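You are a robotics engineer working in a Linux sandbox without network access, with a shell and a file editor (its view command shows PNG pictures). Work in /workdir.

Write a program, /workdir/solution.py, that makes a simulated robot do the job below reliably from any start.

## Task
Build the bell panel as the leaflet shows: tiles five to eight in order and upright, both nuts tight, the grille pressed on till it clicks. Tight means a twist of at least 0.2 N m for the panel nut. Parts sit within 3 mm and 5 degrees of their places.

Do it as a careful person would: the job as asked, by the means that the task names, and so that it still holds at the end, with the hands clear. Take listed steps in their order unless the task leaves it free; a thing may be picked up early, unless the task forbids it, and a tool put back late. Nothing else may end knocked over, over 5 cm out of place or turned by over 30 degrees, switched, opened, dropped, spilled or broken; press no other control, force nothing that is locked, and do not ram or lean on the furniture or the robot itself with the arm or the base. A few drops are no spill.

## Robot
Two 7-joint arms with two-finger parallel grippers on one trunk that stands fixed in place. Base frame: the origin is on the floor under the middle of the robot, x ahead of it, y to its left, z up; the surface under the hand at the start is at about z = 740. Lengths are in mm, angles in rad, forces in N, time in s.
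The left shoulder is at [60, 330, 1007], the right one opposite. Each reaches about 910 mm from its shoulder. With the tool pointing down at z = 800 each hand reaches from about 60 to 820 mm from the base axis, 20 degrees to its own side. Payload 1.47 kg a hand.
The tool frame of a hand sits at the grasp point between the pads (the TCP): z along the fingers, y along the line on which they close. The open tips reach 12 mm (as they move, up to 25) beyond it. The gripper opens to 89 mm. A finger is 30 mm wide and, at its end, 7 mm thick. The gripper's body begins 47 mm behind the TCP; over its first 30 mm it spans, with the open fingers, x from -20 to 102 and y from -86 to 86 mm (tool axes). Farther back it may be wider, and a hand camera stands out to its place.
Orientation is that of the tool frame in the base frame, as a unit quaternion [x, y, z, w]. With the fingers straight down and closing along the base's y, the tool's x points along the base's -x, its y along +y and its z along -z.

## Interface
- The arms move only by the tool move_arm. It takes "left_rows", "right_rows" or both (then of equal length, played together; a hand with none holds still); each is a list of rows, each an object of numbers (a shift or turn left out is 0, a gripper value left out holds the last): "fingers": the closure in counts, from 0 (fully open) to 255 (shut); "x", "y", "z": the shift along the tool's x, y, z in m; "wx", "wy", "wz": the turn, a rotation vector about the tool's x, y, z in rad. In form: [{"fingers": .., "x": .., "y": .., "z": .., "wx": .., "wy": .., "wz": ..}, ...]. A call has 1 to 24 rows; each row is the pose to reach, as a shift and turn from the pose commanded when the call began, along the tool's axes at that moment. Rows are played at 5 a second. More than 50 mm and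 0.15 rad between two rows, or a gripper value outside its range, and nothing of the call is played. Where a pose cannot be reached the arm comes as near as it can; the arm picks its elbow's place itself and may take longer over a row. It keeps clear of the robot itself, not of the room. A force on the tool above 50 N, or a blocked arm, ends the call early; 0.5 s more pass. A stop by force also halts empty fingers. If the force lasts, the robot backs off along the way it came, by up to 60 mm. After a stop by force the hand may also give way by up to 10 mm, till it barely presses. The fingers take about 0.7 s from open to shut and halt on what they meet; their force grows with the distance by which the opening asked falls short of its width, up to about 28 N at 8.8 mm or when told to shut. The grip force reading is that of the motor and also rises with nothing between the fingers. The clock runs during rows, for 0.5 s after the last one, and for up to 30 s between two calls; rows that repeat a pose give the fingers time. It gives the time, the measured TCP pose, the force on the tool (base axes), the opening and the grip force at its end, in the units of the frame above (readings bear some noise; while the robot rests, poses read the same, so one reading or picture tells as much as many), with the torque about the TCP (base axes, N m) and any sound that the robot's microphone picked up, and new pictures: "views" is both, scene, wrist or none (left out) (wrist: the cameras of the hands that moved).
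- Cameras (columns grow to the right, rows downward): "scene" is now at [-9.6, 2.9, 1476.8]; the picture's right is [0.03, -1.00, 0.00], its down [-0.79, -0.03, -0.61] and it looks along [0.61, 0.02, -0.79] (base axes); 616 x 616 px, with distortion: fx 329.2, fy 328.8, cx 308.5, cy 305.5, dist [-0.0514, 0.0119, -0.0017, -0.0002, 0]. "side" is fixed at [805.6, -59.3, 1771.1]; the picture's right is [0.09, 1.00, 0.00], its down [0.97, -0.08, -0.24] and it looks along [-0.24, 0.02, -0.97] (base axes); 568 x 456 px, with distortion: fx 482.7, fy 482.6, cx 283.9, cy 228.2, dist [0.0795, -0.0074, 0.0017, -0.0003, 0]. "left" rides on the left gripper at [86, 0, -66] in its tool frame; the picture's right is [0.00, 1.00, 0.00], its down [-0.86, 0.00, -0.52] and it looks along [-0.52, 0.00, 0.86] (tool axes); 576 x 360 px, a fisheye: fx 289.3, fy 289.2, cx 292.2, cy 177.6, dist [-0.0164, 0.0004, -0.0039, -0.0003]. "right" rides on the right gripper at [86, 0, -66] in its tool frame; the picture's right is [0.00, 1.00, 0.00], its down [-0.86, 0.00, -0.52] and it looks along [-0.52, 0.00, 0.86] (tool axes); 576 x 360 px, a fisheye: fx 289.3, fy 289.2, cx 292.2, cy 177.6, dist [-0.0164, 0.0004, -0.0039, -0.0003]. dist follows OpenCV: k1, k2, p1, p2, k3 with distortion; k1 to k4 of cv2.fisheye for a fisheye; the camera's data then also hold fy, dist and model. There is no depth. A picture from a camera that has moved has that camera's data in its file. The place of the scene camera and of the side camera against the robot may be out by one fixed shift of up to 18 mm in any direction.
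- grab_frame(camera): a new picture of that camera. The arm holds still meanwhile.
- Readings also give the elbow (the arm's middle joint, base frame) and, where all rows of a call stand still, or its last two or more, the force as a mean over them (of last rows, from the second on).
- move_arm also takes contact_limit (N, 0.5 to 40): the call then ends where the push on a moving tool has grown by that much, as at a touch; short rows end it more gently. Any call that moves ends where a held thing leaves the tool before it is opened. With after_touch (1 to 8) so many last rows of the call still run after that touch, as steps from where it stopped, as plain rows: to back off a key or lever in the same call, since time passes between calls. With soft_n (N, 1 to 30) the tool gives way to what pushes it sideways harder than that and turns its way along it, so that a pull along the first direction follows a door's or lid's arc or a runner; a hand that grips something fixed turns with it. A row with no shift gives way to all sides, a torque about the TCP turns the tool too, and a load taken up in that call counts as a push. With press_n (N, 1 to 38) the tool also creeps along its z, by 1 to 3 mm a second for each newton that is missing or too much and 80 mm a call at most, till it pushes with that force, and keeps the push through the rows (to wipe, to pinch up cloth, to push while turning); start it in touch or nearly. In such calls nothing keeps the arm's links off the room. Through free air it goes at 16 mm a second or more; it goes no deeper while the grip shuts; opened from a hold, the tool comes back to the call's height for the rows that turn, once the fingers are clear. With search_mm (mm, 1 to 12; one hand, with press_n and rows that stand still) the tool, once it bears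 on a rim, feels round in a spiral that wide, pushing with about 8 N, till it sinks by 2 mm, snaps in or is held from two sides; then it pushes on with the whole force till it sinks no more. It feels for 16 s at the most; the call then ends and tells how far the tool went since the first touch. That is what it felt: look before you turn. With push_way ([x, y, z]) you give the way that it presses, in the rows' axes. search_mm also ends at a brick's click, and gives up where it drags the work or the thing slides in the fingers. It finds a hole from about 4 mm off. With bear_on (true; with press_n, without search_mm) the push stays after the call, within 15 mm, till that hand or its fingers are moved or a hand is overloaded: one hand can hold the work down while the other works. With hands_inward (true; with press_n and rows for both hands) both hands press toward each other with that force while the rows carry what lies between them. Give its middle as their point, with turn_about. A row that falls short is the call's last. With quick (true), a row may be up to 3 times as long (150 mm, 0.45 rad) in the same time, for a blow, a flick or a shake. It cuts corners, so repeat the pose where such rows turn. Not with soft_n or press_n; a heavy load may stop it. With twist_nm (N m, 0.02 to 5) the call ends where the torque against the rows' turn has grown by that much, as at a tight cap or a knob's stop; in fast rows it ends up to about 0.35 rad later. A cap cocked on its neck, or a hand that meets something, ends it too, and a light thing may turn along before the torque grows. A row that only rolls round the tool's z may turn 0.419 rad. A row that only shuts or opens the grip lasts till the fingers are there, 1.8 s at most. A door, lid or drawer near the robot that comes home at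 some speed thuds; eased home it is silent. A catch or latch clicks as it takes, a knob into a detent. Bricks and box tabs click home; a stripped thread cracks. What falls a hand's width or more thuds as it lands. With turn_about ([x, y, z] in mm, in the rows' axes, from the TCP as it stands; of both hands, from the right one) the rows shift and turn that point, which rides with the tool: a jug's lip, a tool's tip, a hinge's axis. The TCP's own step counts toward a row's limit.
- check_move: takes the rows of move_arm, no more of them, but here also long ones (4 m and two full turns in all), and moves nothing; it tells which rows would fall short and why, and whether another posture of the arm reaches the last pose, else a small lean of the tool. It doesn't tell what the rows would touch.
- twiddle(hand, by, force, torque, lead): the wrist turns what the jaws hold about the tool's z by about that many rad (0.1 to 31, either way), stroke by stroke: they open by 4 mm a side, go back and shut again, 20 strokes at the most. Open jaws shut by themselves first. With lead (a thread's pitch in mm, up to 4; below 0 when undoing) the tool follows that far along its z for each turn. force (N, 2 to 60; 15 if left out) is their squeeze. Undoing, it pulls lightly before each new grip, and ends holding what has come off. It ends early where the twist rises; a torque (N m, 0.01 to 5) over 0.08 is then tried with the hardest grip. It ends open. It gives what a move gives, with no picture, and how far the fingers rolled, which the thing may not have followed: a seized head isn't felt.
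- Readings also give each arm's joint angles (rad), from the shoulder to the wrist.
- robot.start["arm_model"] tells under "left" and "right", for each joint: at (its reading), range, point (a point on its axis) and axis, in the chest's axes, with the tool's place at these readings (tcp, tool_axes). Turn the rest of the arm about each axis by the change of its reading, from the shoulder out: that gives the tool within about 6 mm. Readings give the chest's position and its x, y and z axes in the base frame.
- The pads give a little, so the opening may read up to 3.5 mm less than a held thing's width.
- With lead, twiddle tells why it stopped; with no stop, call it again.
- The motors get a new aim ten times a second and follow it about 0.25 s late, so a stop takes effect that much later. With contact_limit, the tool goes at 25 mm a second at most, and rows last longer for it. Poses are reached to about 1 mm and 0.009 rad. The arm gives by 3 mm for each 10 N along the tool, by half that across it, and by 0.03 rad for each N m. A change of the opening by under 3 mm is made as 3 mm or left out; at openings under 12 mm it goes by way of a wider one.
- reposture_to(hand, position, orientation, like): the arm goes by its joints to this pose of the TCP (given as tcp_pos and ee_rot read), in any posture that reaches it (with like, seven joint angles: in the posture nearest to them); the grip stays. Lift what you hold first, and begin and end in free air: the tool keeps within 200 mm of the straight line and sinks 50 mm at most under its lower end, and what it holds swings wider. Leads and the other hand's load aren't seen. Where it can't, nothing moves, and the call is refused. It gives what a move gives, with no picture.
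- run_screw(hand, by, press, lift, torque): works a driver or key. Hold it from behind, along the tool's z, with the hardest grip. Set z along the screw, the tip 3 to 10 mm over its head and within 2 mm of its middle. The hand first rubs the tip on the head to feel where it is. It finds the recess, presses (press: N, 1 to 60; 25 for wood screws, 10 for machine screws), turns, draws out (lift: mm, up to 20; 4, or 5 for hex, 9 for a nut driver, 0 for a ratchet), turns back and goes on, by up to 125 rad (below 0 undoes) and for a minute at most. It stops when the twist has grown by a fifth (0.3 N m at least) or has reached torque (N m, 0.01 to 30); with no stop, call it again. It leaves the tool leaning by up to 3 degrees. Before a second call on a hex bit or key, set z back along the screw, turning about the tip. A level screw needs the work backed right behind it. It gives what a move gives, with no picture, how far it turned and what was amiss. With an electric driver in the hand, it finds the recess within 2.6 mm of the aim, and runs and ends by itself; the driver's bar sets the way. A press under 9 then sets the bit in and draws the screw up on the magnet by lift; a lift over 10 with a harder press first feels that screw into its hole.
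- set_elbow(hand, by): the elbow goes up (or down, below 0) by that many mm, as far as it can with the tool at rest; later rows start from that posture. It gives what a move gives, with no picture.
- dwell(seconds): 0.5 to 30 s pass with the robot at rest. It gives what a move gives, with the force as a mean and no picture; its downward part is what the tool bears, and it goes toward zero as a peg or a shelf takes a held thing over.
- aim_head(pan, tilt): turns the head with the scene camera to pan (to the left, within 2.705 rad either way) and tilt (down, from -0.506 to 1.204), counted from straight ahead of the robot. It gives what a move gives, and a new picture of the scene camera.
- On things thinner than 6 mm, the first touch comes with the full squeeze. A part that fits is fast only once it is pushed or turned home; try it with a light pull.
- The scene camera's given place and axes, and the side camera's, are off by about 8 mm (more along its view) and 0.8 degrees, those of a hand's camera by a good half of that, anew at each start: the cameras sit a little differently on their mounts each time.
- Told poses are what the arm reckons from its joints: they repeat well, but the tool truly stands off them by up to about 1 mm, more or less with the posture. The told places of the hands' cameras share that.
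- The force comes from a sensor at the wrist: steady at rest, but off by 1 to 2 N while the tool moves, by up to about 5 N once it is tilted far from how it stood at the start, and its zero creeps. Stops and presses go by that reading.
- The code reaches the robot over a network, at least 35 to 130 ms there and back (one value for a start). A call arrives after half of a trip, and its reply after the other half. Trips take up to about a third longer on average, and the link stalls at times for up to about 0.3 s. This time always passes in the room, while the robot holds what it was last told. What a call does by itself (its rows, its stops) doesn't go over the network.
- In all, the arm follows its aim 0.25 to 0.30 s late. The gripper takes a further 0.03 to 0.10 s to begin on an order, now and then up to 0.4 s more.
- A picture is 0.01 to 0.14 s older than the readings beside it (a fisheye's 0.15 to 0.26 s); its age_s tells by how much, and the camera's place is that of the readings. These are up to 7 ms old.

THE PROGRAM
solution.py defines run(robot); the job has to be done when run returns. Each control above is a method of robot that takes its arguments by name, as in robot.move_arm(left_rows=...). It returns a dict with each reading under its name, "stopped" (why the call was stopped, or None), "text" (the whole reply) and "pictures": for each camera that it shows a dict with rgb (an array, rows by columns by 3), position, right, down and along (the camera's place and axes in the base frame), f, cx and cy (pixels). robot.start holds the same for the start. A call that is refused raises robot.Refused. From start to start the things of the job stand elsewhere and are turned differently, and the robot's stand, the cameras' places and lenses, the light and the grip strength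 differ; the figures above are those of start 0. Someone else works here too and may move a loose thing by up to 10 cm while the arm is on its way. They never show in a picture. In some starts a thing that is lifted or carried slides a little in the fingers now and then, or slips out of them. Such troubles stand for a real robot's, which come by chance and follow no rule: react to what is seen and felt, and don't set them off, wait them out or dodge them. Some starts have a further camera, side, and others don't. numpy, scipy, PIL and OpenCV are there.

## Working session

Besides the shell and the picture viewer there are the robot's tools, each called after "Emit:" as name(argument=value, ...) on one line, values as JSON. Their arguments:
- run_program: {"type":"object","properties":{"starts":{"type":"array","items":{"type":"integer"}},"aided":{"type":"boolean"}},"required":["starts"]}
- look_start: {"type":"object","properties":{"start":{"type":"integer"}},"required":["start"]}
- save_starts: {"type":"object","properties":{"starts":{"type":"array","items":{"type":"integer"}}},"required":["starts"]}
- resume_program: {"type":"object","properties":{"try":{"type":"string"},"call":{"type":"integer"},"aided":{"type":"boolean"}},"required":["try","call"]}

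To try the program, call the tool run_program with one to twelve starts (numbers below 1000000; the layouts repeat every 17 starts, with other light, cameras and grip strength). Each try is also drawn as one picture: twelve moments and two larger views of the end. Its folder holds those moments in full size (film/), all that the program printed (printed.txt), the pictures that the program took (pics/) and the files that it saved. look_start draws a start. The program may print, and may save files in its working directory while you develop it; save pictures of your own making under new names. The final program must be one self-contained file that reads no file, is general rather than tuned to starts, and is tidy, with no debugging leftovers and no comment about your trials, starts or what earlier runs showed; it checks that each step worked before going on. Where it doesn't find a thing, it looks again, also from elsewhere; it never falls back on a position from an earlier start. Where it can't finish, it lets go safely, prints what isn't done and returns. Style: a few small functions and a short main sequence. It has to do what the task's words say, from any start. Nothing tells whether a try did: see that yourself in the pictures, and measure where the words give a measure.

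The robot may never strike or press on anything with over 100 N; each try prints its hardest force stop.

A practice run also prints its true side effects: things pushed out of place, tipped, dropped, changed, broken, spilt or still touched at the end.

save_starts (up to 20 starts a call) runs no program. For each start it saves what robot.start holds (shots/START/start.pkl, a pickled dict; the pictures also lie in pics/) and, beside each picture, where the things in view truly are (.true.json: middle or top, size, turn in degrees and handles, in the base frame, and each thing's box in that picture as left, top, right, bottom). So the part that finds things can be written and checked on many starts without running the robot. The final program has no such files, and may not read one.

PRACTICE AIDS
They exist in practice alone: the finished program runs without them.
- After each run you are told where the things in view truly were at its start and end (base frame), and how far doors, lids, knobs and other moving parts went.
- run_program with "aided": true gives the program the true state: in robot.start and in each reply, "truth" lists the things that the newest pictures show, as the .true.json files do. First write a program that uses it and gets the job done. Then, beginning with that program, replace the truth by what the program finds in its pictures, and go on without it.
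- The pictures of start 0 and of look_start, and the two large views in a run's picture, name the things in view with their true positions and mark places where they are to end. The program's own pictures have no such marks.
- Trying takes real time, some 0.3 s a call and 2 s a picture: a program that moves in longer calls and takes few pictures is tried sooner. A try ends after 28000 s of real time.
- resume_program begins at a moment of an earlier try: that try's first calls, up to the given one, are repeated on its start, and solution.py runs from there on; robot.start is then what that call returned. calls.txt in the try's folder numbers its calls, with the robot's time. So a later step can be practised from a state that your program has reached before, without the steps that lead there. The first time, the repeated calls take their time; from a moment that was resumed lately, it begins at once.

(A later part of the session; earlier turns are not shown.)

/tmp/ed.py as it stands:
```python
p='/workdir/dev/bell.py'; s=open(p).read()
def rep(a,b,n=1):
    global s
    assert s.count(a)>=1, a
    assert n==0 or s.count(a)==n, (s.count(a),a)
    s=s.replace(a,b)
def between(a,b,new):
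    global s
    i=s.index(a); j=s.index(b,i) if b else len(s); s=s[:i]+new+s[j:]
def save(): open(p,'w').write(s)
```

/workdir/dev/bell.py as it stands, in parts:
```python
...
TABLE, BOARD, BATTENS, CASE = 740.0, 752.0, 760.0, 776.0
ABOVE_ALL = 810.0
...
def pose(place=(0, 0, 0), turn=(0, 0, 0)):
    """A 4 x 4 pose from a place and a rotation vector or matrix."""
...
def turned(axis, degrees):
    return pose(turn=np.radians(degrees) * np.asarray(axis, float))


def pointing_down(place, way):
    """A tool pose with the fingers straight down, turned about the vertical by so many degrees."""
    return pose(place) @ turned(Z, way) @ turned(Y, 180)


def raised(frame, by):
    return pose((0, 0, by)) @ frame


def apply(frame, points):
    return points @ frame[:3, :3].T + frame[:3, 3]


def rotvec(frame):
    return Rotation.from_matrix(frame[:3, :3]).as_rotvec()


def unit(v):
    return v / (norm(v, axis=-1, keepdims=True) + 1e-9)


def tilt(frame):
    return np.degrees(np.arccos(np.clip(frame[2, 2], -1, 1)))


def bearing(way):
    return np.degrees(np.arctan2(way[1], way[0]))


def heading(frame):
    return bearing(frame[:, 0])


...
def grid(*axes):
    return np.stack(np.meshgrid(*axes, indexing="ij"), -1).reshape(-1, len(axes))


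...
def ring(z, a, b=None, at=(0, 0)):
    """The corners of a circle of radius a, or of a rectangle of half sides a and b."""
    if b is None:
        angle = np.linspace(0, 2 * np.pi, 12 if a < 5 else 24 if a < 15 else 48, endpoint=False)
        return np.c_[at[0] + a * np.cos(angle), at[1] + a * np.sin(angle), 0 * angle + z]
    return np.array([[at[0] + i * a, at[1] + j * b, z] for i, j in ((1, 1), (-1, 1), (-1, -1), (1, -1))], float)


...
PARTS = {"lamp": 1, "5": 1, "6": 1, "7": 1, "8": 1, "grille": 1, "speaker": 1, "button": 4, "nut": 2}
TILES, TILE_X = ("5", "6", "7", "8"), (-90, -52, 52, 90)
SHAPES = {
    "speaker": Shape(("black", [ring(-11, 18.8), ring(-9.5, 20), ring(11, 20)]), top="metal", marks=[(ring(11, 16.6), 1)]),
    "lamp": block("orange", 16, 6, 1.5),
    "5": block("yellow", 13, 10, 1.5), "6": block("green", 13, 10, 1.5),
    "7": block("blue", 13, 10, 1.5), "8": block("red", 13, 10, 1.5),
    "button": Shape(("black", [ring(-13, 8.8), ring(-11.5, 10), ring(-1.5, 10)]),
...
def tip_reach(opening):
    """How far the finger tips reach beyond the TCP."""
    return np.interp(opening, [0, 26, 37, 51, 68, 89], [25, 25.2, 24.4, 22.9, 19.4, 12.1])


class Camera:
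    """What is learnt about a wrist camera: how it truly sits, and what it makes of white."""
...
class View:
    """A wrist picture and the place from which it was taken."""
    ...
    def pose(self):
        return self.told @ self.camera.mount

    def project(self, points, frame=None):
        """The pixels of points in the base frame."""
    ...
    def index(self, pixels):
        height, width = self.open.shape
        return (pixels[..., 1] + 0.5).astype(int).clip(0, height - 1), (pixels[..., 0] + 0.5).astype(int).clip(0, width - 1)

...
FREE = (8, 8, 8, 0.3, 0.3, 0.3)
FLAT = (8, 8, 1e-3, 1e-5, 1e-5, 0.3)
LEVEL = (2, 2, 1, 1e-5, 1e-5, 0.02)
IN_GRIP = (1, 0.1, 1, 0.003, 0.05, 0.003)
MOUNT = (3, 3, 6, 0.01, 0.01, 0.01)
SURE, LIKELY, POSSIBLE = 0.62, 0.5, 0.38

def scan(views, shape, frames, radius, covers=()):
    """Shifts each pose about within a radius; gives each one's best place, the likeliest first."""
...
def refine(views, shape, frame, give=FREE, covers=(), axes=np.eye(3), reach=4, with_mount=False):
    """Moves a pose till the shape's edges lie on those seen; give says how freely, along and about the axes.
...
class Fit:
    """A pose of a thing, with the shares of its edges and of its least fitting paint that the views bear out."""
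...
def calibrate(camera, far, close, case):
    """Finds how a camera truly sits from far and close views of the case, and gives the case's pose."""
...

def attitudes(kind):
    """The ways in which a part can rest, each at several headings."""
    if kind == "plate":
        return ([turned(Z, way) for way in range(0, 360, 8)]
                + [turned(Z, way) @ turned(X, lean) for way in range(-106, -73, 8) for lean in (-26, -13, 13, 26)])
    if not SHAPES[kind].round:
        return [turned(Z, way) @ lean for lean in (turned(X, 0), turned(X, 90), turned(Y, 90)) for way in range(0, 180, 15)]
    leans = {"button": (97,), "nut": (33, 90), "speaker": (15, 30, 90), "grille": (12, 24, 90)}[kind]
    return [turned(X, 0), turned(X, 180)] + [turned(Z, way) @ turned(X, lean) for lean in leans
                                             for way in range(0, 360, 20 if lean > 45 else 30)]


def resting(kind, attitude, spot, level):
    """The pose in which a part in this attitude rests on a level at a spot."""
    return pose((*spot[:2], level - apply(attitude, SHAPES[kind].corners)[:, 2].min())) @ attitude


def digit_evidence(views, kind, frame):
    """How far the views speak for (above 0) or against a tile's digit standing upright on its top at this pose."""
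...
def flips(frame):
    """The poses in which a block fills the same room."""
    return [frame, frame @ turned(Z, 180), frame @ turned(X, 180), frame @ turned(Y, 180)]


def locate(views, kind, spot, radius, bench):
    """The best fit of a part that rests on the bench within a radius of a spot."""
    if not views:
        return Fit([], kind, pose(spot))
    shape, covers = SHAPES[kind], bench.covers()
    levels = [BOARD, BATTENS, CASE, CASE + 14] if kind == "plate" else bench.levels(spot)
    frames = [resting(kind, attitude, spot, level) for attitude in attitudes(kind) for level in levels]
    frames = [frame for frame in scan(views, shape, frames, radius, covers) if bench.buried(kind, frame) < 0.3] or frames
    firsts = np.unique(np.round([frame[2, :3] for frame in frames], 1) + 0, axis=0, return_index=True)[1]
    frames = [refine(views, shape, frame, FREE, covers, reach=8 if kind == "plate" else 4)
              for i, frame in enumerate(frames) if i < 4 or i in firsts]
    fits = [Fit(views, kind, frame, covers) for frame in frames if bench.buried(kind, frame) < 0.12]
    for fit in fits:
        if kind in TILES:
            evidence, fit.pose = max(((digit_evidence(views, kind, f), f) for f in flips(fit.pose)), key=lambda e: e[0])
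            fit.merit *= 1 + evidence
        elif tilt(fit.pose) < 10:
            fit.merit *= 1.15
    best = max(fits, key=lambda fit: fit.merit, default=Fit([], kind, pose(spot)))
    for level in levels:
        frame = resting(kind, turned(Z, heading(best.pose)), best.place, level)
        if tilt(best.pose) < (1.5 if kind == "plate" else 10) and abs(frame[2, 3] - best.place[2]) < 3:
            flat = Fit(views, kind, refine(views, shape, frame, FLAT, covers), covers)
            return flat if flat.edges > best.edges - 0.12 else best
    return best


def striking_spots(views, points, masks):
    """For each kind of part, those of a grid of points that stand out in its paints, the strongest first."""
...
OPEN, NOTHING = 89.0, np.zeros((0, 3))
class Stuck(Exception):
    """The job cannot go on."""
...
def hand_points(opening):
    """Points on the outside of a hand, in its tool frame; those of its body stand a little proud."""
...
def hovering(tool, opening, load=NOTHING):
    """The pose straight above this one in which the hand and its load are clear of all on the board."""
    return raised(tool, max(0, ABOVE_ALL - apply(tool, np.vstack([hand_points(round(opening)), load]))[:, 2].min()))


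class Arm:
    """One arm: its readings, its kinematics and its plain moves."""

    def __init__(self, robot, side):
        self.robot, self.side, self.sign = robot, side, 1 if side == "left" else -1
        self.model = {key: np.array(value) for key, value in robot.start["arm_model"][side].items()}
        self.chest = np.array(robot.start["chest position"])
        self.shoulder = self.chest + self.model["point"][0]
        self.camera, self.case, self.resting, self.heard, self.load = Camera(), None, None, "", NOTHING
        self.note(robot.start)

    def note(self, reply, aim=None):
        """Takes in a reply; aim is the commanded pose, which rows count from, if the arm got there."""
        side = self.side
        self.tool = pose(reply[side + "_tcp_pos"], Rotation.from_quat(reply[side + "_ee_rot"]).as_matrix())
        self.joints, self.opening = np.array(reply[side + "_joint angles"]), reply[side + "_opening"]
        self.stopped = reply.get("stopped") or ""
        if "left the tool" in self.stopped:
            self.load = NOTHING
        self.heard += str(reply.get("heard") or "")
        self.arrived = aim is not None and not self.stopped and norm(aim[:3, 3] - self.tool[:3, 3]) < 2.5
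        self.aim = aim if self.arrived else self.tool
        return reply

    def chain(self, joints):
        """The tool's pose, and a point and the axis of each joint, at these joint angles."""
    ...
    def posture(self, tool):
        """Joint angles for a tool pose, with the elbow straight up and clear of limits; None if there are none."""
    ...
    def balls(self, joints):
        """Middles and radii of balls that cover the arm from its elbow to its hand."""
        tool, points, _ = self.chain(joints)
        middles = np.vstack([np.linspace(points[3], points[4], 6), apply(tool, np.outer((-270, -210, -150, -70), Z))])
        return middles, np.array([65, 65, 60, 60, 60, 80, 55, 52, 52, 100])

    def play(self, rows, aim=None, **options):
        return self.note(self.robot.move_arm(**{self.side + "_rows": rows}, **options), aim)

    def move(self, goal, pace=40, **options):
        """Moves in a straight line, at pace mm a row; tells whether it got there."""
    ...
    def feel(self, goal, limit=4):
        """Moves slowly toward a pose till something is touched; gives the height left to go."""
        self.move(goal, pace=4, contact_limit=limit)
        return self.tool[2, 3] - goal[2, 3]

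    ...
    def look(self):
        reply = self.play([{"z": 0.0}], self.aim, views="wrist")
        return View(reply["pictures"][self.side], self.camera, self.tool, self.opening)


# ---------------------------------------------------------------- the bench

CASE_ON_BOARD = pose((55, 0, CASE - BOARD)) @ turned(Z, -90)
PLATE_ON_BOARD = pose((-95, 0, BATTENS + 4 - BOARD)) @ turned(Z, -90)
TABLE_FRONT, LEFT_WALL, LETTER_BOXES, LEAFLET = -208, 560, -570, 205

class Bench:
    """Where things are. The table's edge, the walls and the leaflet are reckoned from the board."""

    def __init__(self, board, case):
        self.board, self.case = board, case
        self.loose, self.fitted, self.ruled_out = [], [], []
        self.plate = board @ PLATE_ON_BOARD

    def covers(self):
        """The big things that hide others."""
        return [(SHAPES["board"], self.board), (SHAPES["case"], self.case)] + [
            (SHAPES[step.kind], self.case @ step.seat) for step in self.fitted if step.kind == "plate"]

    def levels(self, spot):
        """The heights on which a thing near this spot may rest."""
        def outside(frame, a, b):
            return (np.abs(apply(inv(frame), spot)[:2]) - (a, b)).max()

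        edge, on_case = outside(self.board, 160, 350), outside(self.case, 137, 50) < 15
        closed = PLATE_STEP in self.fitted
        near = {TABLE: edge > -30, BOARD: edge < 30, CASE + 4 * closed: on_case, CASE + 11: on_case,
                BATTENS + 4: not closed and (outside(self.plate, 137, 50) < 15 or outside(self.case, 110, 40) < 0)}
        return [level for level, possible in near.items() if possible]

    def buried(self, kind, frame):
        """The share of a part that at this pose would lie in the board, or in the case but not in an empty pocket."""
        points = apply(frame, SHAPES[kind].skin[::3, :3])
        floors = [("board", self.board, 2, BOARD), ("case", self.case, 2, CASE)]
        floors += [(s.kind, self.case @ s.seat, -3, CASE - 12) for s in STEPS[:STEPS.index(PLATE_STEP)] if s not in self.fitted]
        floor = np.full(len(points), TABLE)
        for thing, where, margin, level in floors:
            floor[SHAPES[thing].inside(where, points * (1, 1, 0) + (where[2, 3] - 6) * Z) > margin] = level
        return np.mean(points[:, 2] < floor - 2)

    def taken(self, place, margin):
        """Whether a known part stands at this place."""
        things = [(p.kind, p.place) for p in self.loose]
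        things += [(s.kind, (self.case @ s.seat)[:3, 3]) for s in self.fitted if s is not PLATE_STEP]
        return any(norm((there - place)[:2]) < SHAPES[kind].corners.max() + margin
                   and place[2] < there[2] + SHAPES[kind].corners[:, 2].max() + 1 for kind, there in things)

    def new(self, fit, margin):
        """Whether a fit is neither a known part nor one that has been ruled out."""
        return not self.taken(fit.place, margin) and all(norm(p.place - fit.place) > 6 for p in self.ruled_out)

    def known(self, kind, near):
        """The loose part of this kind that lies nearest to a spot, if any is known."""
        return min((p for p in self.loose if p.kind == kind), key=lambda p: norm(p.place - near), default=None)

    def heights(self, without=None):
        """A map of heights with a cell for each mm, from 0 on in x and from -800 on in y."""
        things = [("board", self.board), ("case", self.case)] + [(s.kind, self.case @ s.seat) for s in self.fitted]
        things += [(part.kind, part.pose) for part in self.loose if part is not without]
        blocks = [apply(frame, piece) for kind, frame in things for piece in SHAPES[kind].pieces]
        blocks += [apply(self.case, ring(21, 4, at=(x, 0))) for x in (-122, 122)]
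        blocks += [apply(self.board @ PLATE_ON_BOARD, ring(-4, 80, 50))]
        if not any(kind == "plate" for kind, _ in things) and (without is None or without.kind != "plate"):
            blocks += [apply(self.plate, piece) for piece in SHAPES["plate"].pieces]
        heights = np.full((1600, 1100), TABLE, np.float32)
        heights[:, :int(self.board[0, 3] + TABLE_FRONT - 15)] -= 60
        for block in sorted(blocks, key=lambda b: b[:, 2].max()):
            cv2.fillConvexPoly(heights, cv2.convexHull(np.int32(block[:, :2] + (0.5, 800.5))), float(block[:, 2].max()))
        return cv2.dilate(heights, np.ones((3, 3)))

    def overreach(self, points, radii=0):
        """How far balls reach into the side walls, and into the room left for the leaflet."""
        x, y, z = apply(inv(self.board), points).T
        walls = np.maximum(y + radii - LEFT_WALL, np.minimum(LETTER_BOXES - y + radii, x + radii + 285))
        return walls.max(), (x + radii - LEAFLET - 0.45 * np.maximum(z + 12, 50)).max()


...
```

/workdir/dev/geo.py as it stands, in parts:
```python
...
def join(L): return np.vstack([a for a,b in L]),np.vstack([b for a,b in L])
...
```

```bash
cd /workdir; cat dev/harness.py; cat dev/wrapped.py; cat dev/sum.py; cat dev/off.py; cat dev/ed.py; cat dev/t_plan.py; cat dev/t_mc.py; cat dev/par.sh; nproc; free -g
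```

```text
"""Development wrapper: logs calls, estimates against truth, and saves state and views."""
import os,sys,pickle,time,shutil,traceback,importlib.util,resource
os.environ['OMP_NUM_THREADS']=os.environ['OPENBLAS_NUM_THREADS']='1'
import numpy as np, cv2
cv2.setNumThreads(1)
shutil.copy('/workdir/dev/bell.py','bell_used.py')
spec=importlib.util.spec_from_file_location('bell','bell_used.py'); b=importlib.util.module_from_spec(spec); sys.modules['bell']=b; spec.loader.exec_module(b)
np.set_printoptions(precision=1,suppress=True,linewidth=200)
LOG=open('log.txt','w')
def pr(*a): print(*a,file=LOG,flush=True)
KIND={'door speaker':'speaker','panel lamp':'lamp','flat five tile':'5','flat six tile':'6','flat seven tile':'7','flat eight tile':'8','bell button':'button','panel nut':'nut','speaker grille':'grille','bell face plate':'plate','bell panel case':'case','brown work board':'board'}
class S: n=0; clock=0; truth={}; views=0; press=None; depth=0
def take_truth(r):
    T=r.get('truth')
    if T:
        T=T['things'] if isinstance(T,dict) else T
        S.truth=[t for t in T if t['name'] in KIND]
def vs_truth(kind,frame):
    c=[t for t in S.truth if KIND[t['name']]==kind and 'centre' in t]
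    if not c: return ''
    t=min(c,key=lambda t:np.linalg.norm(frame[:3,3]-t['centre']))
    return 'err %s true T%d y%d'%(frame[:3,3]-t['centre'],t['tilt'],t['yaw'])
def fp(f): return '%s T%.0f y%.0f'%(f[:3,3],b.tilt(f),b.heading(f))
def show(v):
    if isinstance(v,np.ndarray): return fp(v) if v.shape==(4,4) else str(v) if v.size<8 else 'arr'
    if isinstance(v,b.Fit): return '<%s %s e%.2f p%.2f %s>'%(v.kind,fp(v.pose),v.edges,v.paint,vs_truth(v.kind,v.pose))
    if isinstance(v,b.Arm): return v.side
    if isinstance(v,b.Step): return 'step-'+v.kind
    if isinstance(v,b.View): return 'v%d'%v.number
    if isinstance(v,(list,tuple)): return '('+', '.join(map(show,v[:6]))+(' ..%d'%len(v) if len(v)>6 else '')+')'
    if isinstance(v,float): return '%.2f'%v
    return str(v)[:40]
class Robot:
    def __init__(s,r): s.r=r; s.start=r.start; s.Refused=r.Refused; take_truth(r.start)
    def __getattr__(s,name):
        def call(**k):
            S.n+=1
            try: r=getattr(s.r,name)(**k)
            except s.r.Refused as e: pr('  '*S.depth+'#%d %s REFUSED %s'%(S.n,name,str(e)[:200])); raise
            S.clock=r.get('clock',S.clock); take_truth(r)
            side=k.get('hand') or ('left' if 'left_rows' in k else 'right')
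            odd={x:v for x,v in r.items() if not x.startswith(('left','right','chest','head')) and x not in('text','pictures','truth','clock','stopped') and v}
            key=str({x:v for x,v in odd.items() if 'hardest' in x})
            if key==S.press: odd={x:v for x,v in odd.items() if 'hardest' not in x}
            S.press=key
            opts={x:v for x,v in k.items() if x in('contact_limit','press_n','search_mm','by','torque','twist_nm','soft_n')}
            if side+'_tcp_pos' in r:
                pr('  '*S.depth+'.%d t%.0f %s %s %s o%.1f F%s j7 %.1f j3 %.1f'%(S.n,S.clock,name[:4],side[0],np.array(r[side+'_tcp_pos']),r[side+'_opening'],np.array(r[side+'_contact_force']),r[side+'_joint angles'][6],r[side+'_joint angles'][2]),opts or '',('STOP '+r['stopped'][:150]) if r.get('stopped') else '',('ODD %s'%odd) if odd else '')
            return r
        return call
def wrap(cls,name,quiet=False):
    f=getattr(cls,name,None)
    if f is None: return
    def g(*a,**k):
        args=a[1:] if isinstance(cls,type) else a
        if not quiet: pr('  '*S.depth+'> %s %s'%(name,show(args)))
        S.depth+=1; t0=time.process_time()
        try: r=f(*a,**k)
        finally: S.depth-=1
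        dt=time.process_time()-t0
        pr('  '*S.depth+'< %s %s %s%s'%(name,show(args) if quiet else '',show(r),' cpu%.0f'%dt if dt>2 else ''))
        return r
    setattr(cls,name,g)
os.makedirs('views',exist_ok=True)
init=b.View.__init__
def view_init(s,picture,camera,tool,opening):
    init(s,picture,camera,tool,opening); s.number=S.views; S.views+=1
    p=dict(picture); p['rgb']=cv2.imencode('.png',picture['rgb'])[1]
    pickle.dump(dict(pic=p,tool=tool,opening=opening,truth=S.truth,call=S.n,side=[a.side for a in S.worker.arms if a.camera is camera][0]),open('views/%03d.pkl'%s.number,'wb'))
b.View.__init__=view_init
def save_state(name):
    w=S.worker
    pickle.dump(dict(call=S.n,bench=dict(board=w.bench.board,case=w.bench.case,plate=w.bench.plate,loose=[(p.kind,p.pose) for p in w.bench.loose],fitted=[b.STEPS.index(s) for s in w.bench.fitted]),cams={a.side:(a.camera.mount,a.camera.white) for a in w.arms},cases={a.side:a.case for a in w.arms},start={k:v for k,v in S.start.items() if k in('arm_model','chest position')}),open('state_%s.pkl'%name,'wb'))
def load_state(w,d):
    B=d['bench']; w.bench=b.Bench(B['board'],B['case']); w.bench.plate=B['plate']; w.bench.loose=[b.Fit([],k,p) for k,p in B['loose']]; w.bench.fitted=[b.STEPS[i] for i in B['fitted']]
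    for a in w.arms: a.camera.mount,a.camera.white=d['cams'][a.side]; a.case=d['cases'][a.side]
    for a in w.arms: a.resting=a.posture(w.rest_pose(a))
winit=b.Worker.__init__
def worker_init(s,robot): winit(s,robot); S.worker=s
b.Worker.__init__=worker_init
do=b.Worker.do
def do2(s,step):
    save_state('%02d'%b.STEPS.index(step)); pr('=== step %d %s at call %d, clock %.0f, real %.0f, cpu %.0f, rss %d'%(b.STEPS.index(step),step.kind,S.n,S.clock,time.time()-S.t0,time.process_time(),resource.getrusage(0).ru_maxrss/1e3)); return do(s,step)
b.Worker.do=do2
know=b.Worker.get_to_know
def know2(s):
    know(s); pr('case',fp(s.bench.case),vs_truth('case',s.bench.case),'board',fp(s.bench.board),'plate',fp(s.bench.plate))
    for a in s.arms: pr(a.side,a.camera.mount[:3,3],b.rotvec(a.camera.mount)*1000,a.camera.white)
    for p in s.bench.loose: pr('  ',show(p))
b.Worker.get_to_know=know2
def instrument(loud,quiet):
    for n in loud.split(): wrap(b.Worker,n)
    for n in quiet.split(): wrap(b.Worker,n,True)
exec(open('/workdir/dev/wrapped.py').read())
def run(robot,state=None,last=None,nuts=False):
    if isinstance(state,dict): state,last=state[int(os.getcwd().split('start')[-1].split('_')[0])]; state='/workdir/runs/%s/state_%s.pkl'%tuple(state.split(':'))
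    S.t0=time.time()
    if state:
        d=pickle.load(open(state,'rb')); S.n=d['call']; robot.start.update({k:v for k,v in d['start'].items() if k not in robot.start})
        b.Worker.find_bench=lambda s:load_state(s,d); b.Worker.get_to_know=lambda s:None
    if last is not None:
        left=b.Worker.steps_left; b.Worker.steps_left=lambda s:[x for x in left(s) if b.STEPS.index(x)<=last]
    S.start=robot.start
    try: b.run(Robot(robot))
    except Exception: pr(traceback.format_exc()); print('CRASH',traceback.format_exc()[-300:])
    pr('=== end at call %d, clock %.0f, real %.0f, cpu %.0f, fitted %d'%(S.n,S.clock,time.time()-S.t0,time.process_time(),len(S.worker.bench.fitted) if S.worker.bench else -1))
    if nuts and len(S.worker.bench.fitted)==14: check_nuts(S.worker)
def check_nuts(w):
    for step in b.STEPS[11:13]:
        arm=w.nearest_arms((w.bench.case@step.seat)[:3,3])[0]; w.take_turn(arm); seat=arm.case@step.seat
        def yaw():
            arm.look(); return [t['yaw'] for t in S.truth if t['name']=='panel nut' and np.linalg.norm(t['centre']-seat[:3,3])<10]
        bearing=np.degrees(np.arctan2(*(seat[:3,3]-arm.shoulder)[1::-1]))+180
        arm.grip(37); tool=b.pointing_down(seat[:3,3]+(1.6+b.tip_reach(26))*b.Z,bearing)
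        w.travel(arm,b.raised(tool,30)); arm.feel(tool); arm.grip(0); y0=yaw(); out=[]
        for k in range(10):
            r=arm.play([{'wz':-0.004*(1+k//3)}]*3); out.append('%.2f'%r[arm.side+'_ft_torque'][2])
        pr('NUTCHECK',y0,yaw(),*out)
        w.let_go(arm,37)
instrument('inspect pick set_down insert tighten press_home leave recheck follow_case','look_round plan aim_at seated find_plate finish')
_ts=b.Worker.take_stock
def _ts2(s,views,middle,half,on_panel=False):
    old=list(s.bench.loose); _ts(s,views,middle,half,on_panel); pr('  '*S.depth+'< take_stock',show(views[:1]),len(views),middle,on_panel,*[show(p) for p in s.bench.loose if p not in old and S.depth])
b.Worker.take_stock=_ts2
import sys,re,itertools
for run in sys.argv[1:]:
    L=open(run+'/log.txt').read().split('\n'); out=[]; cur=None
    for l in L:
        t=l.strip()
        if t.startswith('=== step'): cur=[t.split()[3]]; out.append(cur)
        elif t.startswith('=== end'): out.append([t[4:]]); cur=None
        elif t.startswith('NUTCHECK'): out.append([t])
        elif 'Traceback' in t: out.append(['CRASH'])
        elif cur is not None:
            if t.startswith('> follow_case'): cur.append('FOLLOW')
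            elif t.startswith('< plan') and t.split(' cpu')[0].endswith('None'): cur.append('NOPLAN')
            elif t.startswith('< plan') and re.search(r'\((True|False), 6,',t): cur.append('narrow')
            elif t.startswith('< recheck') and 'False' in t: cur.append('RECHECK')
            elif t.startswith('< take_stock'): cur.append('stock')
            elif t.startswith('< pick') and 'None' in t: cur.append('MISS')
            elif t.startswith('> set_down'): cur.append('shift')
            elif 'left the tool' in t: cur.append('SLIP')
            elif t.startswith('< insert') and 'False' in t: cur.append('NOINSERT')
            elif 'search_mm' in t: cur.append('spiral')
            elif t.startswith('< seated') and 'False' in t: cur.append('unseen')
            elif t.startswith('< tighten') and 'False' in t: cur.append('NOTTIGHT')
            elif t.startswith('< press_home') and 'False' in t: cur.append('NOSNAP')
            elif 'hardest' in t: cur.append('PRESS'+t[t.index('so far'):][7:16])
            elif 'REFUSED' in t: cur.append('ref')
            elif 'STOP' in t and 'contact_limit' not in t and 'twid' not in t and 'press_n' not in t: cur.append('STOP')
            if 'heard' in t and 'snap' not in t: cur.append(t[t.index('heard')+8:][:12])
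    print(run[5:],' '.join(c[0]+('[%s]'%','.join(k+('*%d'%n if (n:=len(list(g)))>1 else '') for k,g in itertools.groupby(c[1:])) if c[1:] else '') for c in out))
"""Offline replay helpers."""
import os; os.environ['OMP_NUM_THREADS']=os.environ['OPENBLAS_NUM_THREADS']='1'
import sys,pickle,time,glob; sys.path.insert(0,'/workdir/dev')
import bell as b
from bell import *
cv2.setNumThreads(1)
np.set_printoptions(precision=1,suppress=True,linewidth=200)
KIND={'door speaker':'speaker','panel lamp':'lamp','flat five tile':'5','flat six tile':'6','flat seven tile':'7','flat eight tile':'8','bell button':'button','panel nut':'nut','speaker grille':'grille','bell face plate':'plate','bell panel case':'case','brown work board':'board'}
class Rb:
    class Refused(Exception): pass
def worker(run,state='00'):
    Rb.start=pickle.load(open('/workdir/shots/0/start.pkl','rb')); w=Worker(Rb); w.run=run
    d=pickle.load(open(f'/workdir/runs/{run}/state_{state}.pkl','rb')); B=d['bench']
    w.bench=Bench(B['board'],B['case']); w.bench.plate=B['plate']; w.bench.loose=[Fit([],k,p) for k,p in B['loose']]; w.bench.fitted=[STEPS[i] for i in B['fitted']]
    for a in w.arms: a.camera.mount,a.camera.white=d['cams'][a.side]; a.case=d.get('cases',{}).get(a.side,B['case'])
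    for a in w.arms: a.resting=a.posture(w.rest_pose(a))
    return w
def views(w,numbers):
    out=[]
    for n in numbers:
        d=pickle.load(open(f'/workdir/runs/{w.run}/views/{n:03d}.pkl','rb')); p=d['pic']; p['rgb']=cv2.imdecode(p['rgb'],1)
        v=View(p,w.arms[d['side']=='right'].camera,d['tool'],d['opening']); v.truth=d['truth']; v.number=n; v.side=d['side']; out.append(v)
    return out
def truth(V):
    T={}
    for v in V:
        for t in v.truth:
            if 'centre' in t: T[t['name'],tuple(np.round(np.array(t['centre'])/4))]=dict(t,kind=KIND[t['name']])
    return list(T.values())
def fp(f): return '%s T%.0f y%.0f'%(f[:3,3],tilt(f),heading(f))
def show(f,T=()):
    s='<%s %s e%.2f p%.2f q%.2f'%(f.kind,fp(f.pose),f.edges,f.paint,f.quality)
    if T:
        t=min(T,key=lambda t:norm(f.place-t['centre'])); s+=' | %s %s T%d'%(t['kind'],f.place-t['centre'],t['tilt'])
    return s+'>'
def draw(views,items,out,half=None,zoom=2,cols=4,dots=True):
    ims=[]
    for v in views:
        im=cv2.resize(v.picture['rgb'][:,:,::-1],None,fx=zoom,fy=zoom,interpolation=cv2.INTER_CUBIC)
        for k,f in items if dots else []:
            for u in v.edges_of(SHAPES[k],f)[1]: cv2.circle(im,tuple(((u+.5)*zoom-.5).round().astype(int).tolist()),1,(255,0,255),-1)
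        if half:
            u=v.project(items[0][1][None,:3,3])[0]*zoom; im=cv2.getRectSubPix(im,(int(2*half*zoom),)*2,tuple(map(float,u)))
        ims.append(im[::-1,::-1])
    while len(ims)%cols: ims.append(ims[0]*0)
    im=np.vstack([np.hstack(ims[i:i+cols]) for i in range(0,len(ims),cols)])
    if out: cv2.imwrite(out,im)
    return im
p='/workdir/dev/bell.py'; s=open(p).read()
def rep(a,b,n=1):
    global s
    assert s.count(a)>=1, a
    assert n==0 or s.count(a)==n, (s.count(a),a)
    s=s.replace(a,b)
def between(a,b,new):
    global s
    i=s.index(a); j=s.index(b,i) if b else len(s); s=s[:i]+new+s[j:]
def save(): open(p,'w').write(s)
import sys,pickle,time,json,glob; sys.path.insert(0,'/workdir/dev')
from bell import *
np.set_printoptions(precision=0,suppress=True,linewidth=200)
exec(open('/workdir/dev/boards.py').read())
def kind_of(n):
    for k,v in (('five','5'),('six','6'),('seven','7'),('eight','8'),('lamp','lamp'),('grille','grille'),('door speaker','speaker'),('button','button'),('nut','nut')):
        if k in n and 'letter' not in n: return v
def things(i):
    seen={}
    for f in glob.glob(f'/workdir/shots/{i}/pics/*.true.json'):
        for t in json.load(open(f))['things']:
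            if 'yaw' in t and kind_of(t['name']): seen[(t['name'],tuple(t['centre']))]=t
    return list(seen.values())
class Rb:
    class Refused(Exception): pass
def world(i,rng):
    Rb.start=pickle.load(open(f'/workdir/shots/{i}/start.pkl','rb')); w=Worker(Rb)
    board=pose((*B[i],BOARD)); w.bench=Bench(board,board@CASE_ON_BOARD)
    for a in w.arms: a.resting=a.posture(w.rest_pose(a))
    for a in w.arms: a.case=w.bench.case
    for t in things(i):
        k=kind_of(t['name']); c=np.array(t['centre'],float); T=t['tilt']
        if T==0: att=turned(Z,t['yaw'])
        else:
            o=(c[:2]-B[i])/(160,350); o=np.where(abs(o)==abs(o).max(),np.sign(o),0); a=np.degrees(np.arctan2(o[1],o[0]))+(rng.uniform(-45,45) if T>45 else 0)
            att=turned(Z,a)@turned(Y,T)
            if not SHAPES[k].round:
                att=min([att@turned(Z,b) for b in rng.permutation([0,90,180,270])],key=lambda A:round(abs(resting(k,A,c,TABLE)[2,3]-c[2])))
            c=resting(k,att,c,TABLE)[:3,3] if T>45 else c
        w.bench.loose.append(Fit([],k,pose(c)@att))
    return w
def simulate(w,verbose=True):
    out=[]; ok=True
    for step in STEPS:
        t0=time.time(); seat=(w.bench.case@step.seat)[:3,3]
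        if step.kind=='plate': part=Fit([],'plate',w.bench.plate)
        else:
            c=[p for p in w.bench.loose if p.kind==step.kind]
            if not c: continue
            part=min(c,key=lambda p:norm(p.place-seat))
        s='%s'%step.kind+('(T%d)'%tilt(part.pose) if tilt(part.pose)>1 else '')
        for n in range(5):
            p=w.plan(part,step)
            if p and p[1]<13: s+='!narrow'
            if p and p[0]: s+=' '+p[2].side[0].upper(); break
            p=p and p[2:]
            if not p: s+=' STUCK@%s'%part.place; ok=False; break
            arm,hold,width,att=p
            f=next(w.set_downs(arm,part,step,hold,width,att,w.bench.heights(without=part)))
            s+=' %s[%d>%d,w%d,T%d]'%(arm.side[0],180-tilt(part.pose@hold),180-tilt(f@hold),width,tilt(f))
            if tilt(f)<45: f=resting(part.kind,turned(Z,heading(f)),f[:3,3],BOARD)
            part.pose=f; part.place=f[:3,3]
        else: s+=' LOOP'; ok=False
        w.bench.loose=[p for p in w.bench.loose if p is not part]; w.bench.fitted.append(step)
        out.append(s+(' %.0fs'%(time.time()-t0) if time.time()-t0>2 else ''))
    return ok,out
if __name__=='__main__':
    for i in map(int,sys.argv[1:]):
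        w=world(i,np.random.default_rng(i)); t0=time.time(); ok,out=simulate(w); print(i,'OK' if ok else 'FAIL','%.0fs'%(time.time()-t0),'; '.join(out),flush=True)
import os; os.environ['OMP_NUM_THREADS']=os.environ['OPENBLAS_NUM_THREADS']='1'
import sys; sys.path.insert(0,'/workdir/dev')
from t_plan import *
def case(seed):
    rng=np.random.default_rng(seed); i=int(rng.integers(17)); w=world(i,rng); B=w.bench
    B.loose=[p for p in B.loose if tilt(p.pose)<1]
    kind=rng.choice(['lamp','lamp','5','7','8','button','button','nut','speaker']); step=[s for s in STEPS if s.kind==kind][-1]
    B.fitted=STEPS[:STEPS.index(step)]; B.loose=[p for p in B.loose if p.kind!=kind and not any(s.kind==p.kind for s in B.fitted)]
    lean={'lamp':[turned(X,90)]*3+[turned(Y,90)],'button':[turned(X,97),turned(X,97),turned(X,0)],'nut':[turned(X,0),turned(X,180),turned(X,33)],'speaker':[turned(X,0),turned(X,180),turned(X,90)]}.get(kind,[turned(X,90),turned(X,-90),turned(Y,90),turned(Y,-90),turned(X,180)])
    lean=lean[rng.integers(len(lean))]; sign=-1 if kind in('lamp','nut','speaker') else 1
    for _ in range(200):
        edge=rng.choice(['side','side','front','back']); out={'side':sign*Y,'front':-X,'back':X}[edge]
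        at={'side':(rng.uniform(-150,150),sign*350),'front':(-160,sign*rng.uniform(0,350)),'back':(160,sign*rng.uniform(0,350))}[edge]
        yaw=bearing(out)+90+rng.normal()*35; att=turned(Z,yaw)@lean; gap=rng.choice([0,rng.uniform(0,20)])
        f=resting(kind,att,(0,0),TABLE); c=apply(f,SHAPES[kind].corners); c=c[c[:,2]<BOARD+1] if kind!='button' else c
        spot=apply(B.board,np.array([*at,0.]))+out*(gap-(c@out).min()); f=resting(kind,att,spot,TABLE)
        if not B.taken(f[:3,3],15): break
    part=Fit([],kind,f); B.loose.append(part); s='%d L%d %s %s gap%.0f yaw%.0f T%d x^%.0f at%s:'%(seed,i,kind,edge,gap,(yaw-bearing(out)+90)%360-180,tilt(f),f[2,0],f[:2,3])
    for n in range(6):
        p=w.plan(part,step)
        if not p: return 'STUCK '+s
        if p[1]<13: s+='!narrow'
        if p[0]: return 'ok '+s+' '+p[2].side[0].upper()
        arm,hold,width,att=p[2:]
        f=next(w.set_downs(arm,part,step,hold,width,att,B.heights(without=part)))
        s+=' %s[%d>%d,w%d,T%d]'%(arm.side[0],180-tilt(part.pose@hold),180-tilt(f@hold),width,tilt(f))
        if tilt(f)<45: f=resting(part.kind,turned(Z,heading(f)),f[:3,3],BOARD)
        part.pose=f; part.place=f[:3,3]
    return 'LOOP '+s
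if __name__=='__main__':
    for seed in map(int,sys.argv[1:]):
        t0=time.time(); print(case(seed),'%.0fs'%(time.time()-t0),flush=True)
# usage: par.sh script runs...
s=$1; shift; A=(); B=(); i=0; for r in "$@"; do if ((i++%2)); then B+=($r); else A+=($r); fi; done
python3 $s ${A[@]} > /tmp/a.txt 2>&1 & python3 $s ${B[@]} > /tmp/b.txt 2>&1; wait; cat /tmp/a.txt /tmp/b.txt
2
               total        used        free      shared  buff/cache   available
Mem:               3           0           3           0           0           3
Swap:              0           0           0
```

```bash
cd /workdir; cp dev/bell.py dev/bell_018.py; cat > /tmp/edit1.py <<'EOF'
exec(open('/workdir/dev/ed.py').read())

# ---- arms
rep('''    def __init__(self, robot, side):
        self.robot, self.side, self.sign = robot, side, 1 if side == "left" else -1
''','''    def __init__(self, robot, side, bench):
        self.robot, self.side, self.bench, self.sign = robot, side, bench, 1 if side == "left" else -1
''')
rep('''        self.note(robot.start)

''','''        self.note(robot.start)

    @property
    def other(self):
        return self.bench.arms[self.sign > 0]

''')

between('class Bench:', None, '''class Bench:
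    """The arms, and where things are. The table's edge, the walls and the leaflet are reckoned from the board."""

    def __init__(self, robot):
        self.arms = [Arm(robot, "left", self), Arm(robot, "right", self)]
        self.board = self.case = self.plate = None
        self.loose, self.fitted, self.ruled_out, self.hopeless, self.misses = [], [], [], [], 0

    def nearest_arms(self, spot):
        return sorted(self.arms, key=lambda arm: norm((spot - arm.shoulder)[:2]))

    def steps_left(self):
        return [step for step in STEPS if step not in self.fitted]

    def seat(self, step):
        return (self.case @ step.seat)[:3, 3]

    def forget(self, part):
        self.loose = [other for other in self.loose if other is not part]

    def covers(self):
        """The big things that hide others."""
        plate = [(SHAPES["plate"], self.case @ PLATE_STEP.seat)] if PLATE_STEP in self.fitted else []
        return [(SHAPES["board"], self.board), (SHAPES["case"], self.case)] + plate

    def levels(self, spot):
        """The heights on which a thing near this spot may rest."""
        def outside(frame, a, b):
            return (np.abs(apply(inv(frame), spot)[:2]) - (a, b)).max()

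        edge, on_case = outside(self.board, 160, 350), outside(self.case, 137, 50) < 15
        closed = PLATE_STEP in self.fitted
        near = {TABLE: edge > -30, BOARD: edge < 30, CASE + 4 * closed: on_case, CASE + 11: on_case,
                BATTENS + 4: not closed and (outside(self.plate, 137, 50) < 15 or outside(self.case, 110, 40) < 0)}
        return [level for level, possible in near.items() if possible]

    def buried(self, kind, frame):
        """The share of a part that at this pose would lie in the board, or in the case but not in an empty pocket."""
        points = apply(frame, SHAPES[kind].skin[::3, :3])
        floors = [("board", self.board, 2, BOARD), ("case", self.case, 2, CASE)]
        floors += [(step.kind, self.case @ step.seat, -3, CASE - 12) for step in POCKETS if step not in self.fitted]
        floor = np.full(len(points), TABLE)
        for thing, where, margin, level in floors:
            floor[SHAPES[thing].inside(where, points * (1, 1, 0) + (where[2, 3] - 6) * Z) > margin] = level
        return np.mean(points[:, 2] < floor - 2)

    def taken(self, place, margin):
        """Whether a known part stands at this place."""
        things = [(part.kind, part.place) for part in self.loose]
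        things += [(step.kind, self.seat(step)) for step in self.fitted if step is not PLATE_STEP]
        return any(norm((there - place)[:2]) < SHAPES[kind].corners.max() + margin
                   and place[2] < there[2] + SHAPES[kind].corners[:, 2].max() + 1 for kind, there in things)

    def new(self, fit, margin):
        """Whether a fit is neither a known part nor one that has been ruled out."""
        return not self.taken(fit.place, margin) and all(norm(p.place - fit.place) > 6 for p in self.ruled_out)

    def known(self, kind, near):
        """The loose part of this kind that lies nearest to a spot, if any is known."""
        return min((p for p in self.loose if p.kind == kind), key=lambda p: norm(p.place - near), default=None)

    def heights(self, without=None):
        """A map of heights with a cell for each mm, from 0 on in x and from -800 on in y."""
        things = [("board", self.board), ("case", self.case)] + [(s.kind, self.case @ s.seat) for s in self.fitted]
        things += [(part.kind, part.pose) for part in self.loose if part is not without]
        if PLATE_STEP not in self.fitted and (without is None or without.kind != "plate"):
            things += [("plate", self.plate)]
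        blocks = [apply(frame, piece) for kind, frame in things for piece in SHAPES[kind].pieces]
        blocks += [apply(self.case, ring(21, 4, at=(x, 0))) for x in STUD_X]
        blocks += [apply(self.board @ PLATE_ON_BOARD, ring(-4, 80, 50))]
        heights = np.full((1600, 1100), TABLE, np.float32)
        heights[:, :int(self.board[0, 3] + TABLE_FRONT - 15)] -= 60
        for block in sorted(blocks, key=lambda b: b[:, 2].max()):
            outline = cv2.convexHull(np.int32(block[:, :2] + (0.5, 800.5)))
            cv2.fillConvexPoly(heights, outline, float(block[:, 2].max()))
        return cv2.dilate(heights, np.ones((3, 3)))

    def overreach(self, points, radii=0):
        """How far balls reach into the side walls, and into the room left for the leaflet."""
        x, y, z = apply(inv(self.board), points).T
        walls = np.maximum(y + radii - LEFT_WALL, np.minimum(LETTER_BOXES - y + radii, x + radii + 285))
        return walls.max(), (x + radii - LEAFLET - 0.45 * np.maximum(z + 12, 50)).max()


def headroom(heights, points):
    """How far each point lies above the map of heights."""
    rows, columns = (points[..., 1] + 800.5).astype(int), (points[..., 0] + 0.5).astype(int)
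    return points[..., 2] - heights[rows.clip(0, 1599), columns.clip(0, 1099)]


# ---------------------------------------------------------------- moving about; one arm works while the other waits

def rest_pose(arm):
    place = np.array([310, arm.bench.board[1, 3] + 390 * arm.sign, 1020])
    return pointing_down(place, bearing(place - arm.shoulder) + 45 * arm.sign)


def clear_of_other(arm, joints):
    """Whether an arm at these joint angles keeps clear of the other one as it waits."""
    (middles, radii), (others, sizes) = arm.balls(joints), arm.other.balls(arm.other.resting)
    return (norm(middles[:, None] - others, axis=2) - radii[:, None] - sizes).min() > 10


def trouble(arm, joints, points, heights, margin):
    """Infinite where the arm, with its hand at these points, would touch something; else a cost of coming near."""
    if joints is None or headroom(heights, points).min() < margin or not clear_of_other(arm, joints):
        return np.inf
    middles, radii = arm.balls(joints)
    walls, leaflet = np.maximum(arm.bench.overreach(middles[:-1], radii[:-1]), arm.bench.overreach(points))
    if walls > 0 or leaflet > 45 or (middles[:-2, 2] - radii[:-2]).min() < ABOVE_ALL - 10:
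        return np.inf
    return max(0, leaflet) / 10 + max(0, abs(joints[6]) - 2.4) + max(0, 1.1 - joints[3])


def pose_cost(arm, tool, opening, heights):
    """The cost of coming straight down to a pose with this opening; infinite where that can't be done."""
    points = apply(tool, hand_points(round(opening)))
    if headroom(heights, points).min() < 1:
        return np.inf
    joints, above = arm.posture(tool), arm.posture(raised(hovering(tool, opening), 15))
    if joints is None or above is None or np.abs(above - joints).max() > 0.6:
        return np.inf
    if not all(clear_of_other(arm, q) for q in np.linspace(arm.resting, above, 7)[3:]):
        return np.inf
    tight = headroom(heights, apply(tool, hand_points(round(opening) + 10))).min() < 1
    return trouble(arm, joints, points, heights, 1) + tight


def travel(arm, goal):
    """Goes through free air to a pose, higher up where the direct way isn't clear; tells whether it got there."""
    heights, points = arm.bench.heights(), np.vstack([hand_points(round(arm.opening)), arm.load])
    for height in (0, 870, 920, 980):
        start, end = (raised(f, max(0, height - f[2, 3])) for f in (arm.aim, goal))
        first, last = arm.posture(start) if height > arm.aim[2, 3] else arm.joints, arm.posture(end)
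        if first is None or last is None:
            continue
        path = np.linspace(first, last, 16)[2:]
        if all(trouble(arm, q, apply(arm.chain(q)[0], points), heights, 6) < np.inf for q in path):
            if (height <= arm.aim[2, 3] or arm.move(start)) and arm.swing(end, last):
                return height <= goal[2, 3] or arm.move(goal)
            if arm.stopped:
                return False
    return False


def rest(arm):
    """Takes an arm to where it waits."""
    goal = rest_pose(arm)
    if norm((goal - arm.tool)[:3, 3]) > 10 and not travel(arm, goal):
        arm.move(raised(arm.aim, 40))
        arm.swing(goal, arm.resting)


# ---------------------------------------------------------------- looking for things

FEW_STATIONS = [(-10, 320), (0, 120)]
MANY_STATIONS = [(-150, 350), (110, 370), (130, 200), (-140, 200), (-130, 60), (130, 60)]


def look_round(bench, spot, height, arm=None):
    """Four pictures of a spot, from all sides, with the hand at this height above it or as near as it gets."""
    arm = arm or bench.nearest_arms(spot)[0]
    rest(arm.other)
    arm.grip(OPEN)
    x, y = bench.board[:2, 3]
    way = np.array([min(max(spot[0], 270), x + 150), np.clip(spot[1], y - 440, y + 430)]) - arm.shoulder[:2]
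    place = arm.shoulder[:2] + unit(way) * np.clip(norm(way), 250, 680 - 0.2 * max(0, height - 830))
    rolls = (135, 45, -45, -135)[::1 if arm.joints[6] * arm.sign > 0 else -1]
    return [arm.look() for roll in rolls if travel(arm, pointing_down((*place, height), bearing(-way) + roll))]


def overview(arm, stations, height):
    """Pictures of the arm's side of the bench, taken from over these places on the board."""
    spots = [apply(arm.bench.board, np.array([x, y * arm.sign, 0])) for x, y in stations]
    return [view for spot in spots for view in look_round(arm.bench, spot, height, arm)]


def best_views(views, spot):
    """The four nearest of the views that show a spot."""
    showing = [view for view in views if view.open[view.index(view.project(spot + np.outer((0, 18), Z)))].all()]
    return sorted(showing, key=lambda view: norm(view.pose[:3, 3] - spot))[:4]


def find_bench(bench):
    """Finds the board and the case, at first in the pictures of the start."""
    views = [View(arm.robot.start["pictures"][arm.side], arm.camera, arm.tool, arm.opening) for arm in bench.arms]
    anywhere = [pose((x, y, BOARD)) @ turned(Z, way)
                for x, y, way in grid(range(400, 701, 100), range(-200, 301, 100), range(-12, 13, 4))]
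    for way in (None, 45, -45, 90):
        for arm in bench.arms if way else []:
            goal = pointing_down((380, 220 * arm.sign, 1120), way * arm.sign)
            views += [arm.look()] if arm.swing(goal, arm.posture(goal)) else []
        for view in views[-2:]:
            pixels = view.rgb[view.open > 0]
            view.camera.white = np.float32(np.median(pixels[pixels[:, 1] >= np.percentile(pixels[:, 1], 65)], axis=0))
        board = refine(views, SHAPES["board"], scan(views, SHAPES["board"], anywhere, 52)[0], FLAT, reach=8)
        guesses = [board @ CASE_ON_BOARD @ turned(Z, turn) for turn in range(-6, 7, 2)]
        case = refine(views, SHAPES["case"], scan(views, SHAPES["case"], guesses, 35)[0], FLAT)
        if max(Fit([view], "case", refine([view], SHAPES["case"], case, LEVEL)).edges for view in views) > 0.5:
            bench.board, bench.case, bench.plate = board, case, board @ PLATE_ON_BOARD
            for arm in bench.arms:
                arm.resting = arm.posture(rest_pose(arm))
            return
    raise Stuck("the case was not found")


def survey(bench):
    """Looks over the whole bench, calibrating each wrist camera on the case and the board on the way."""
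    seen, on_board = [], inv(bench.case) @ bench.board
    for arm in bench.arms:
        views = overview(arm, FEW_STATIONS, 950)
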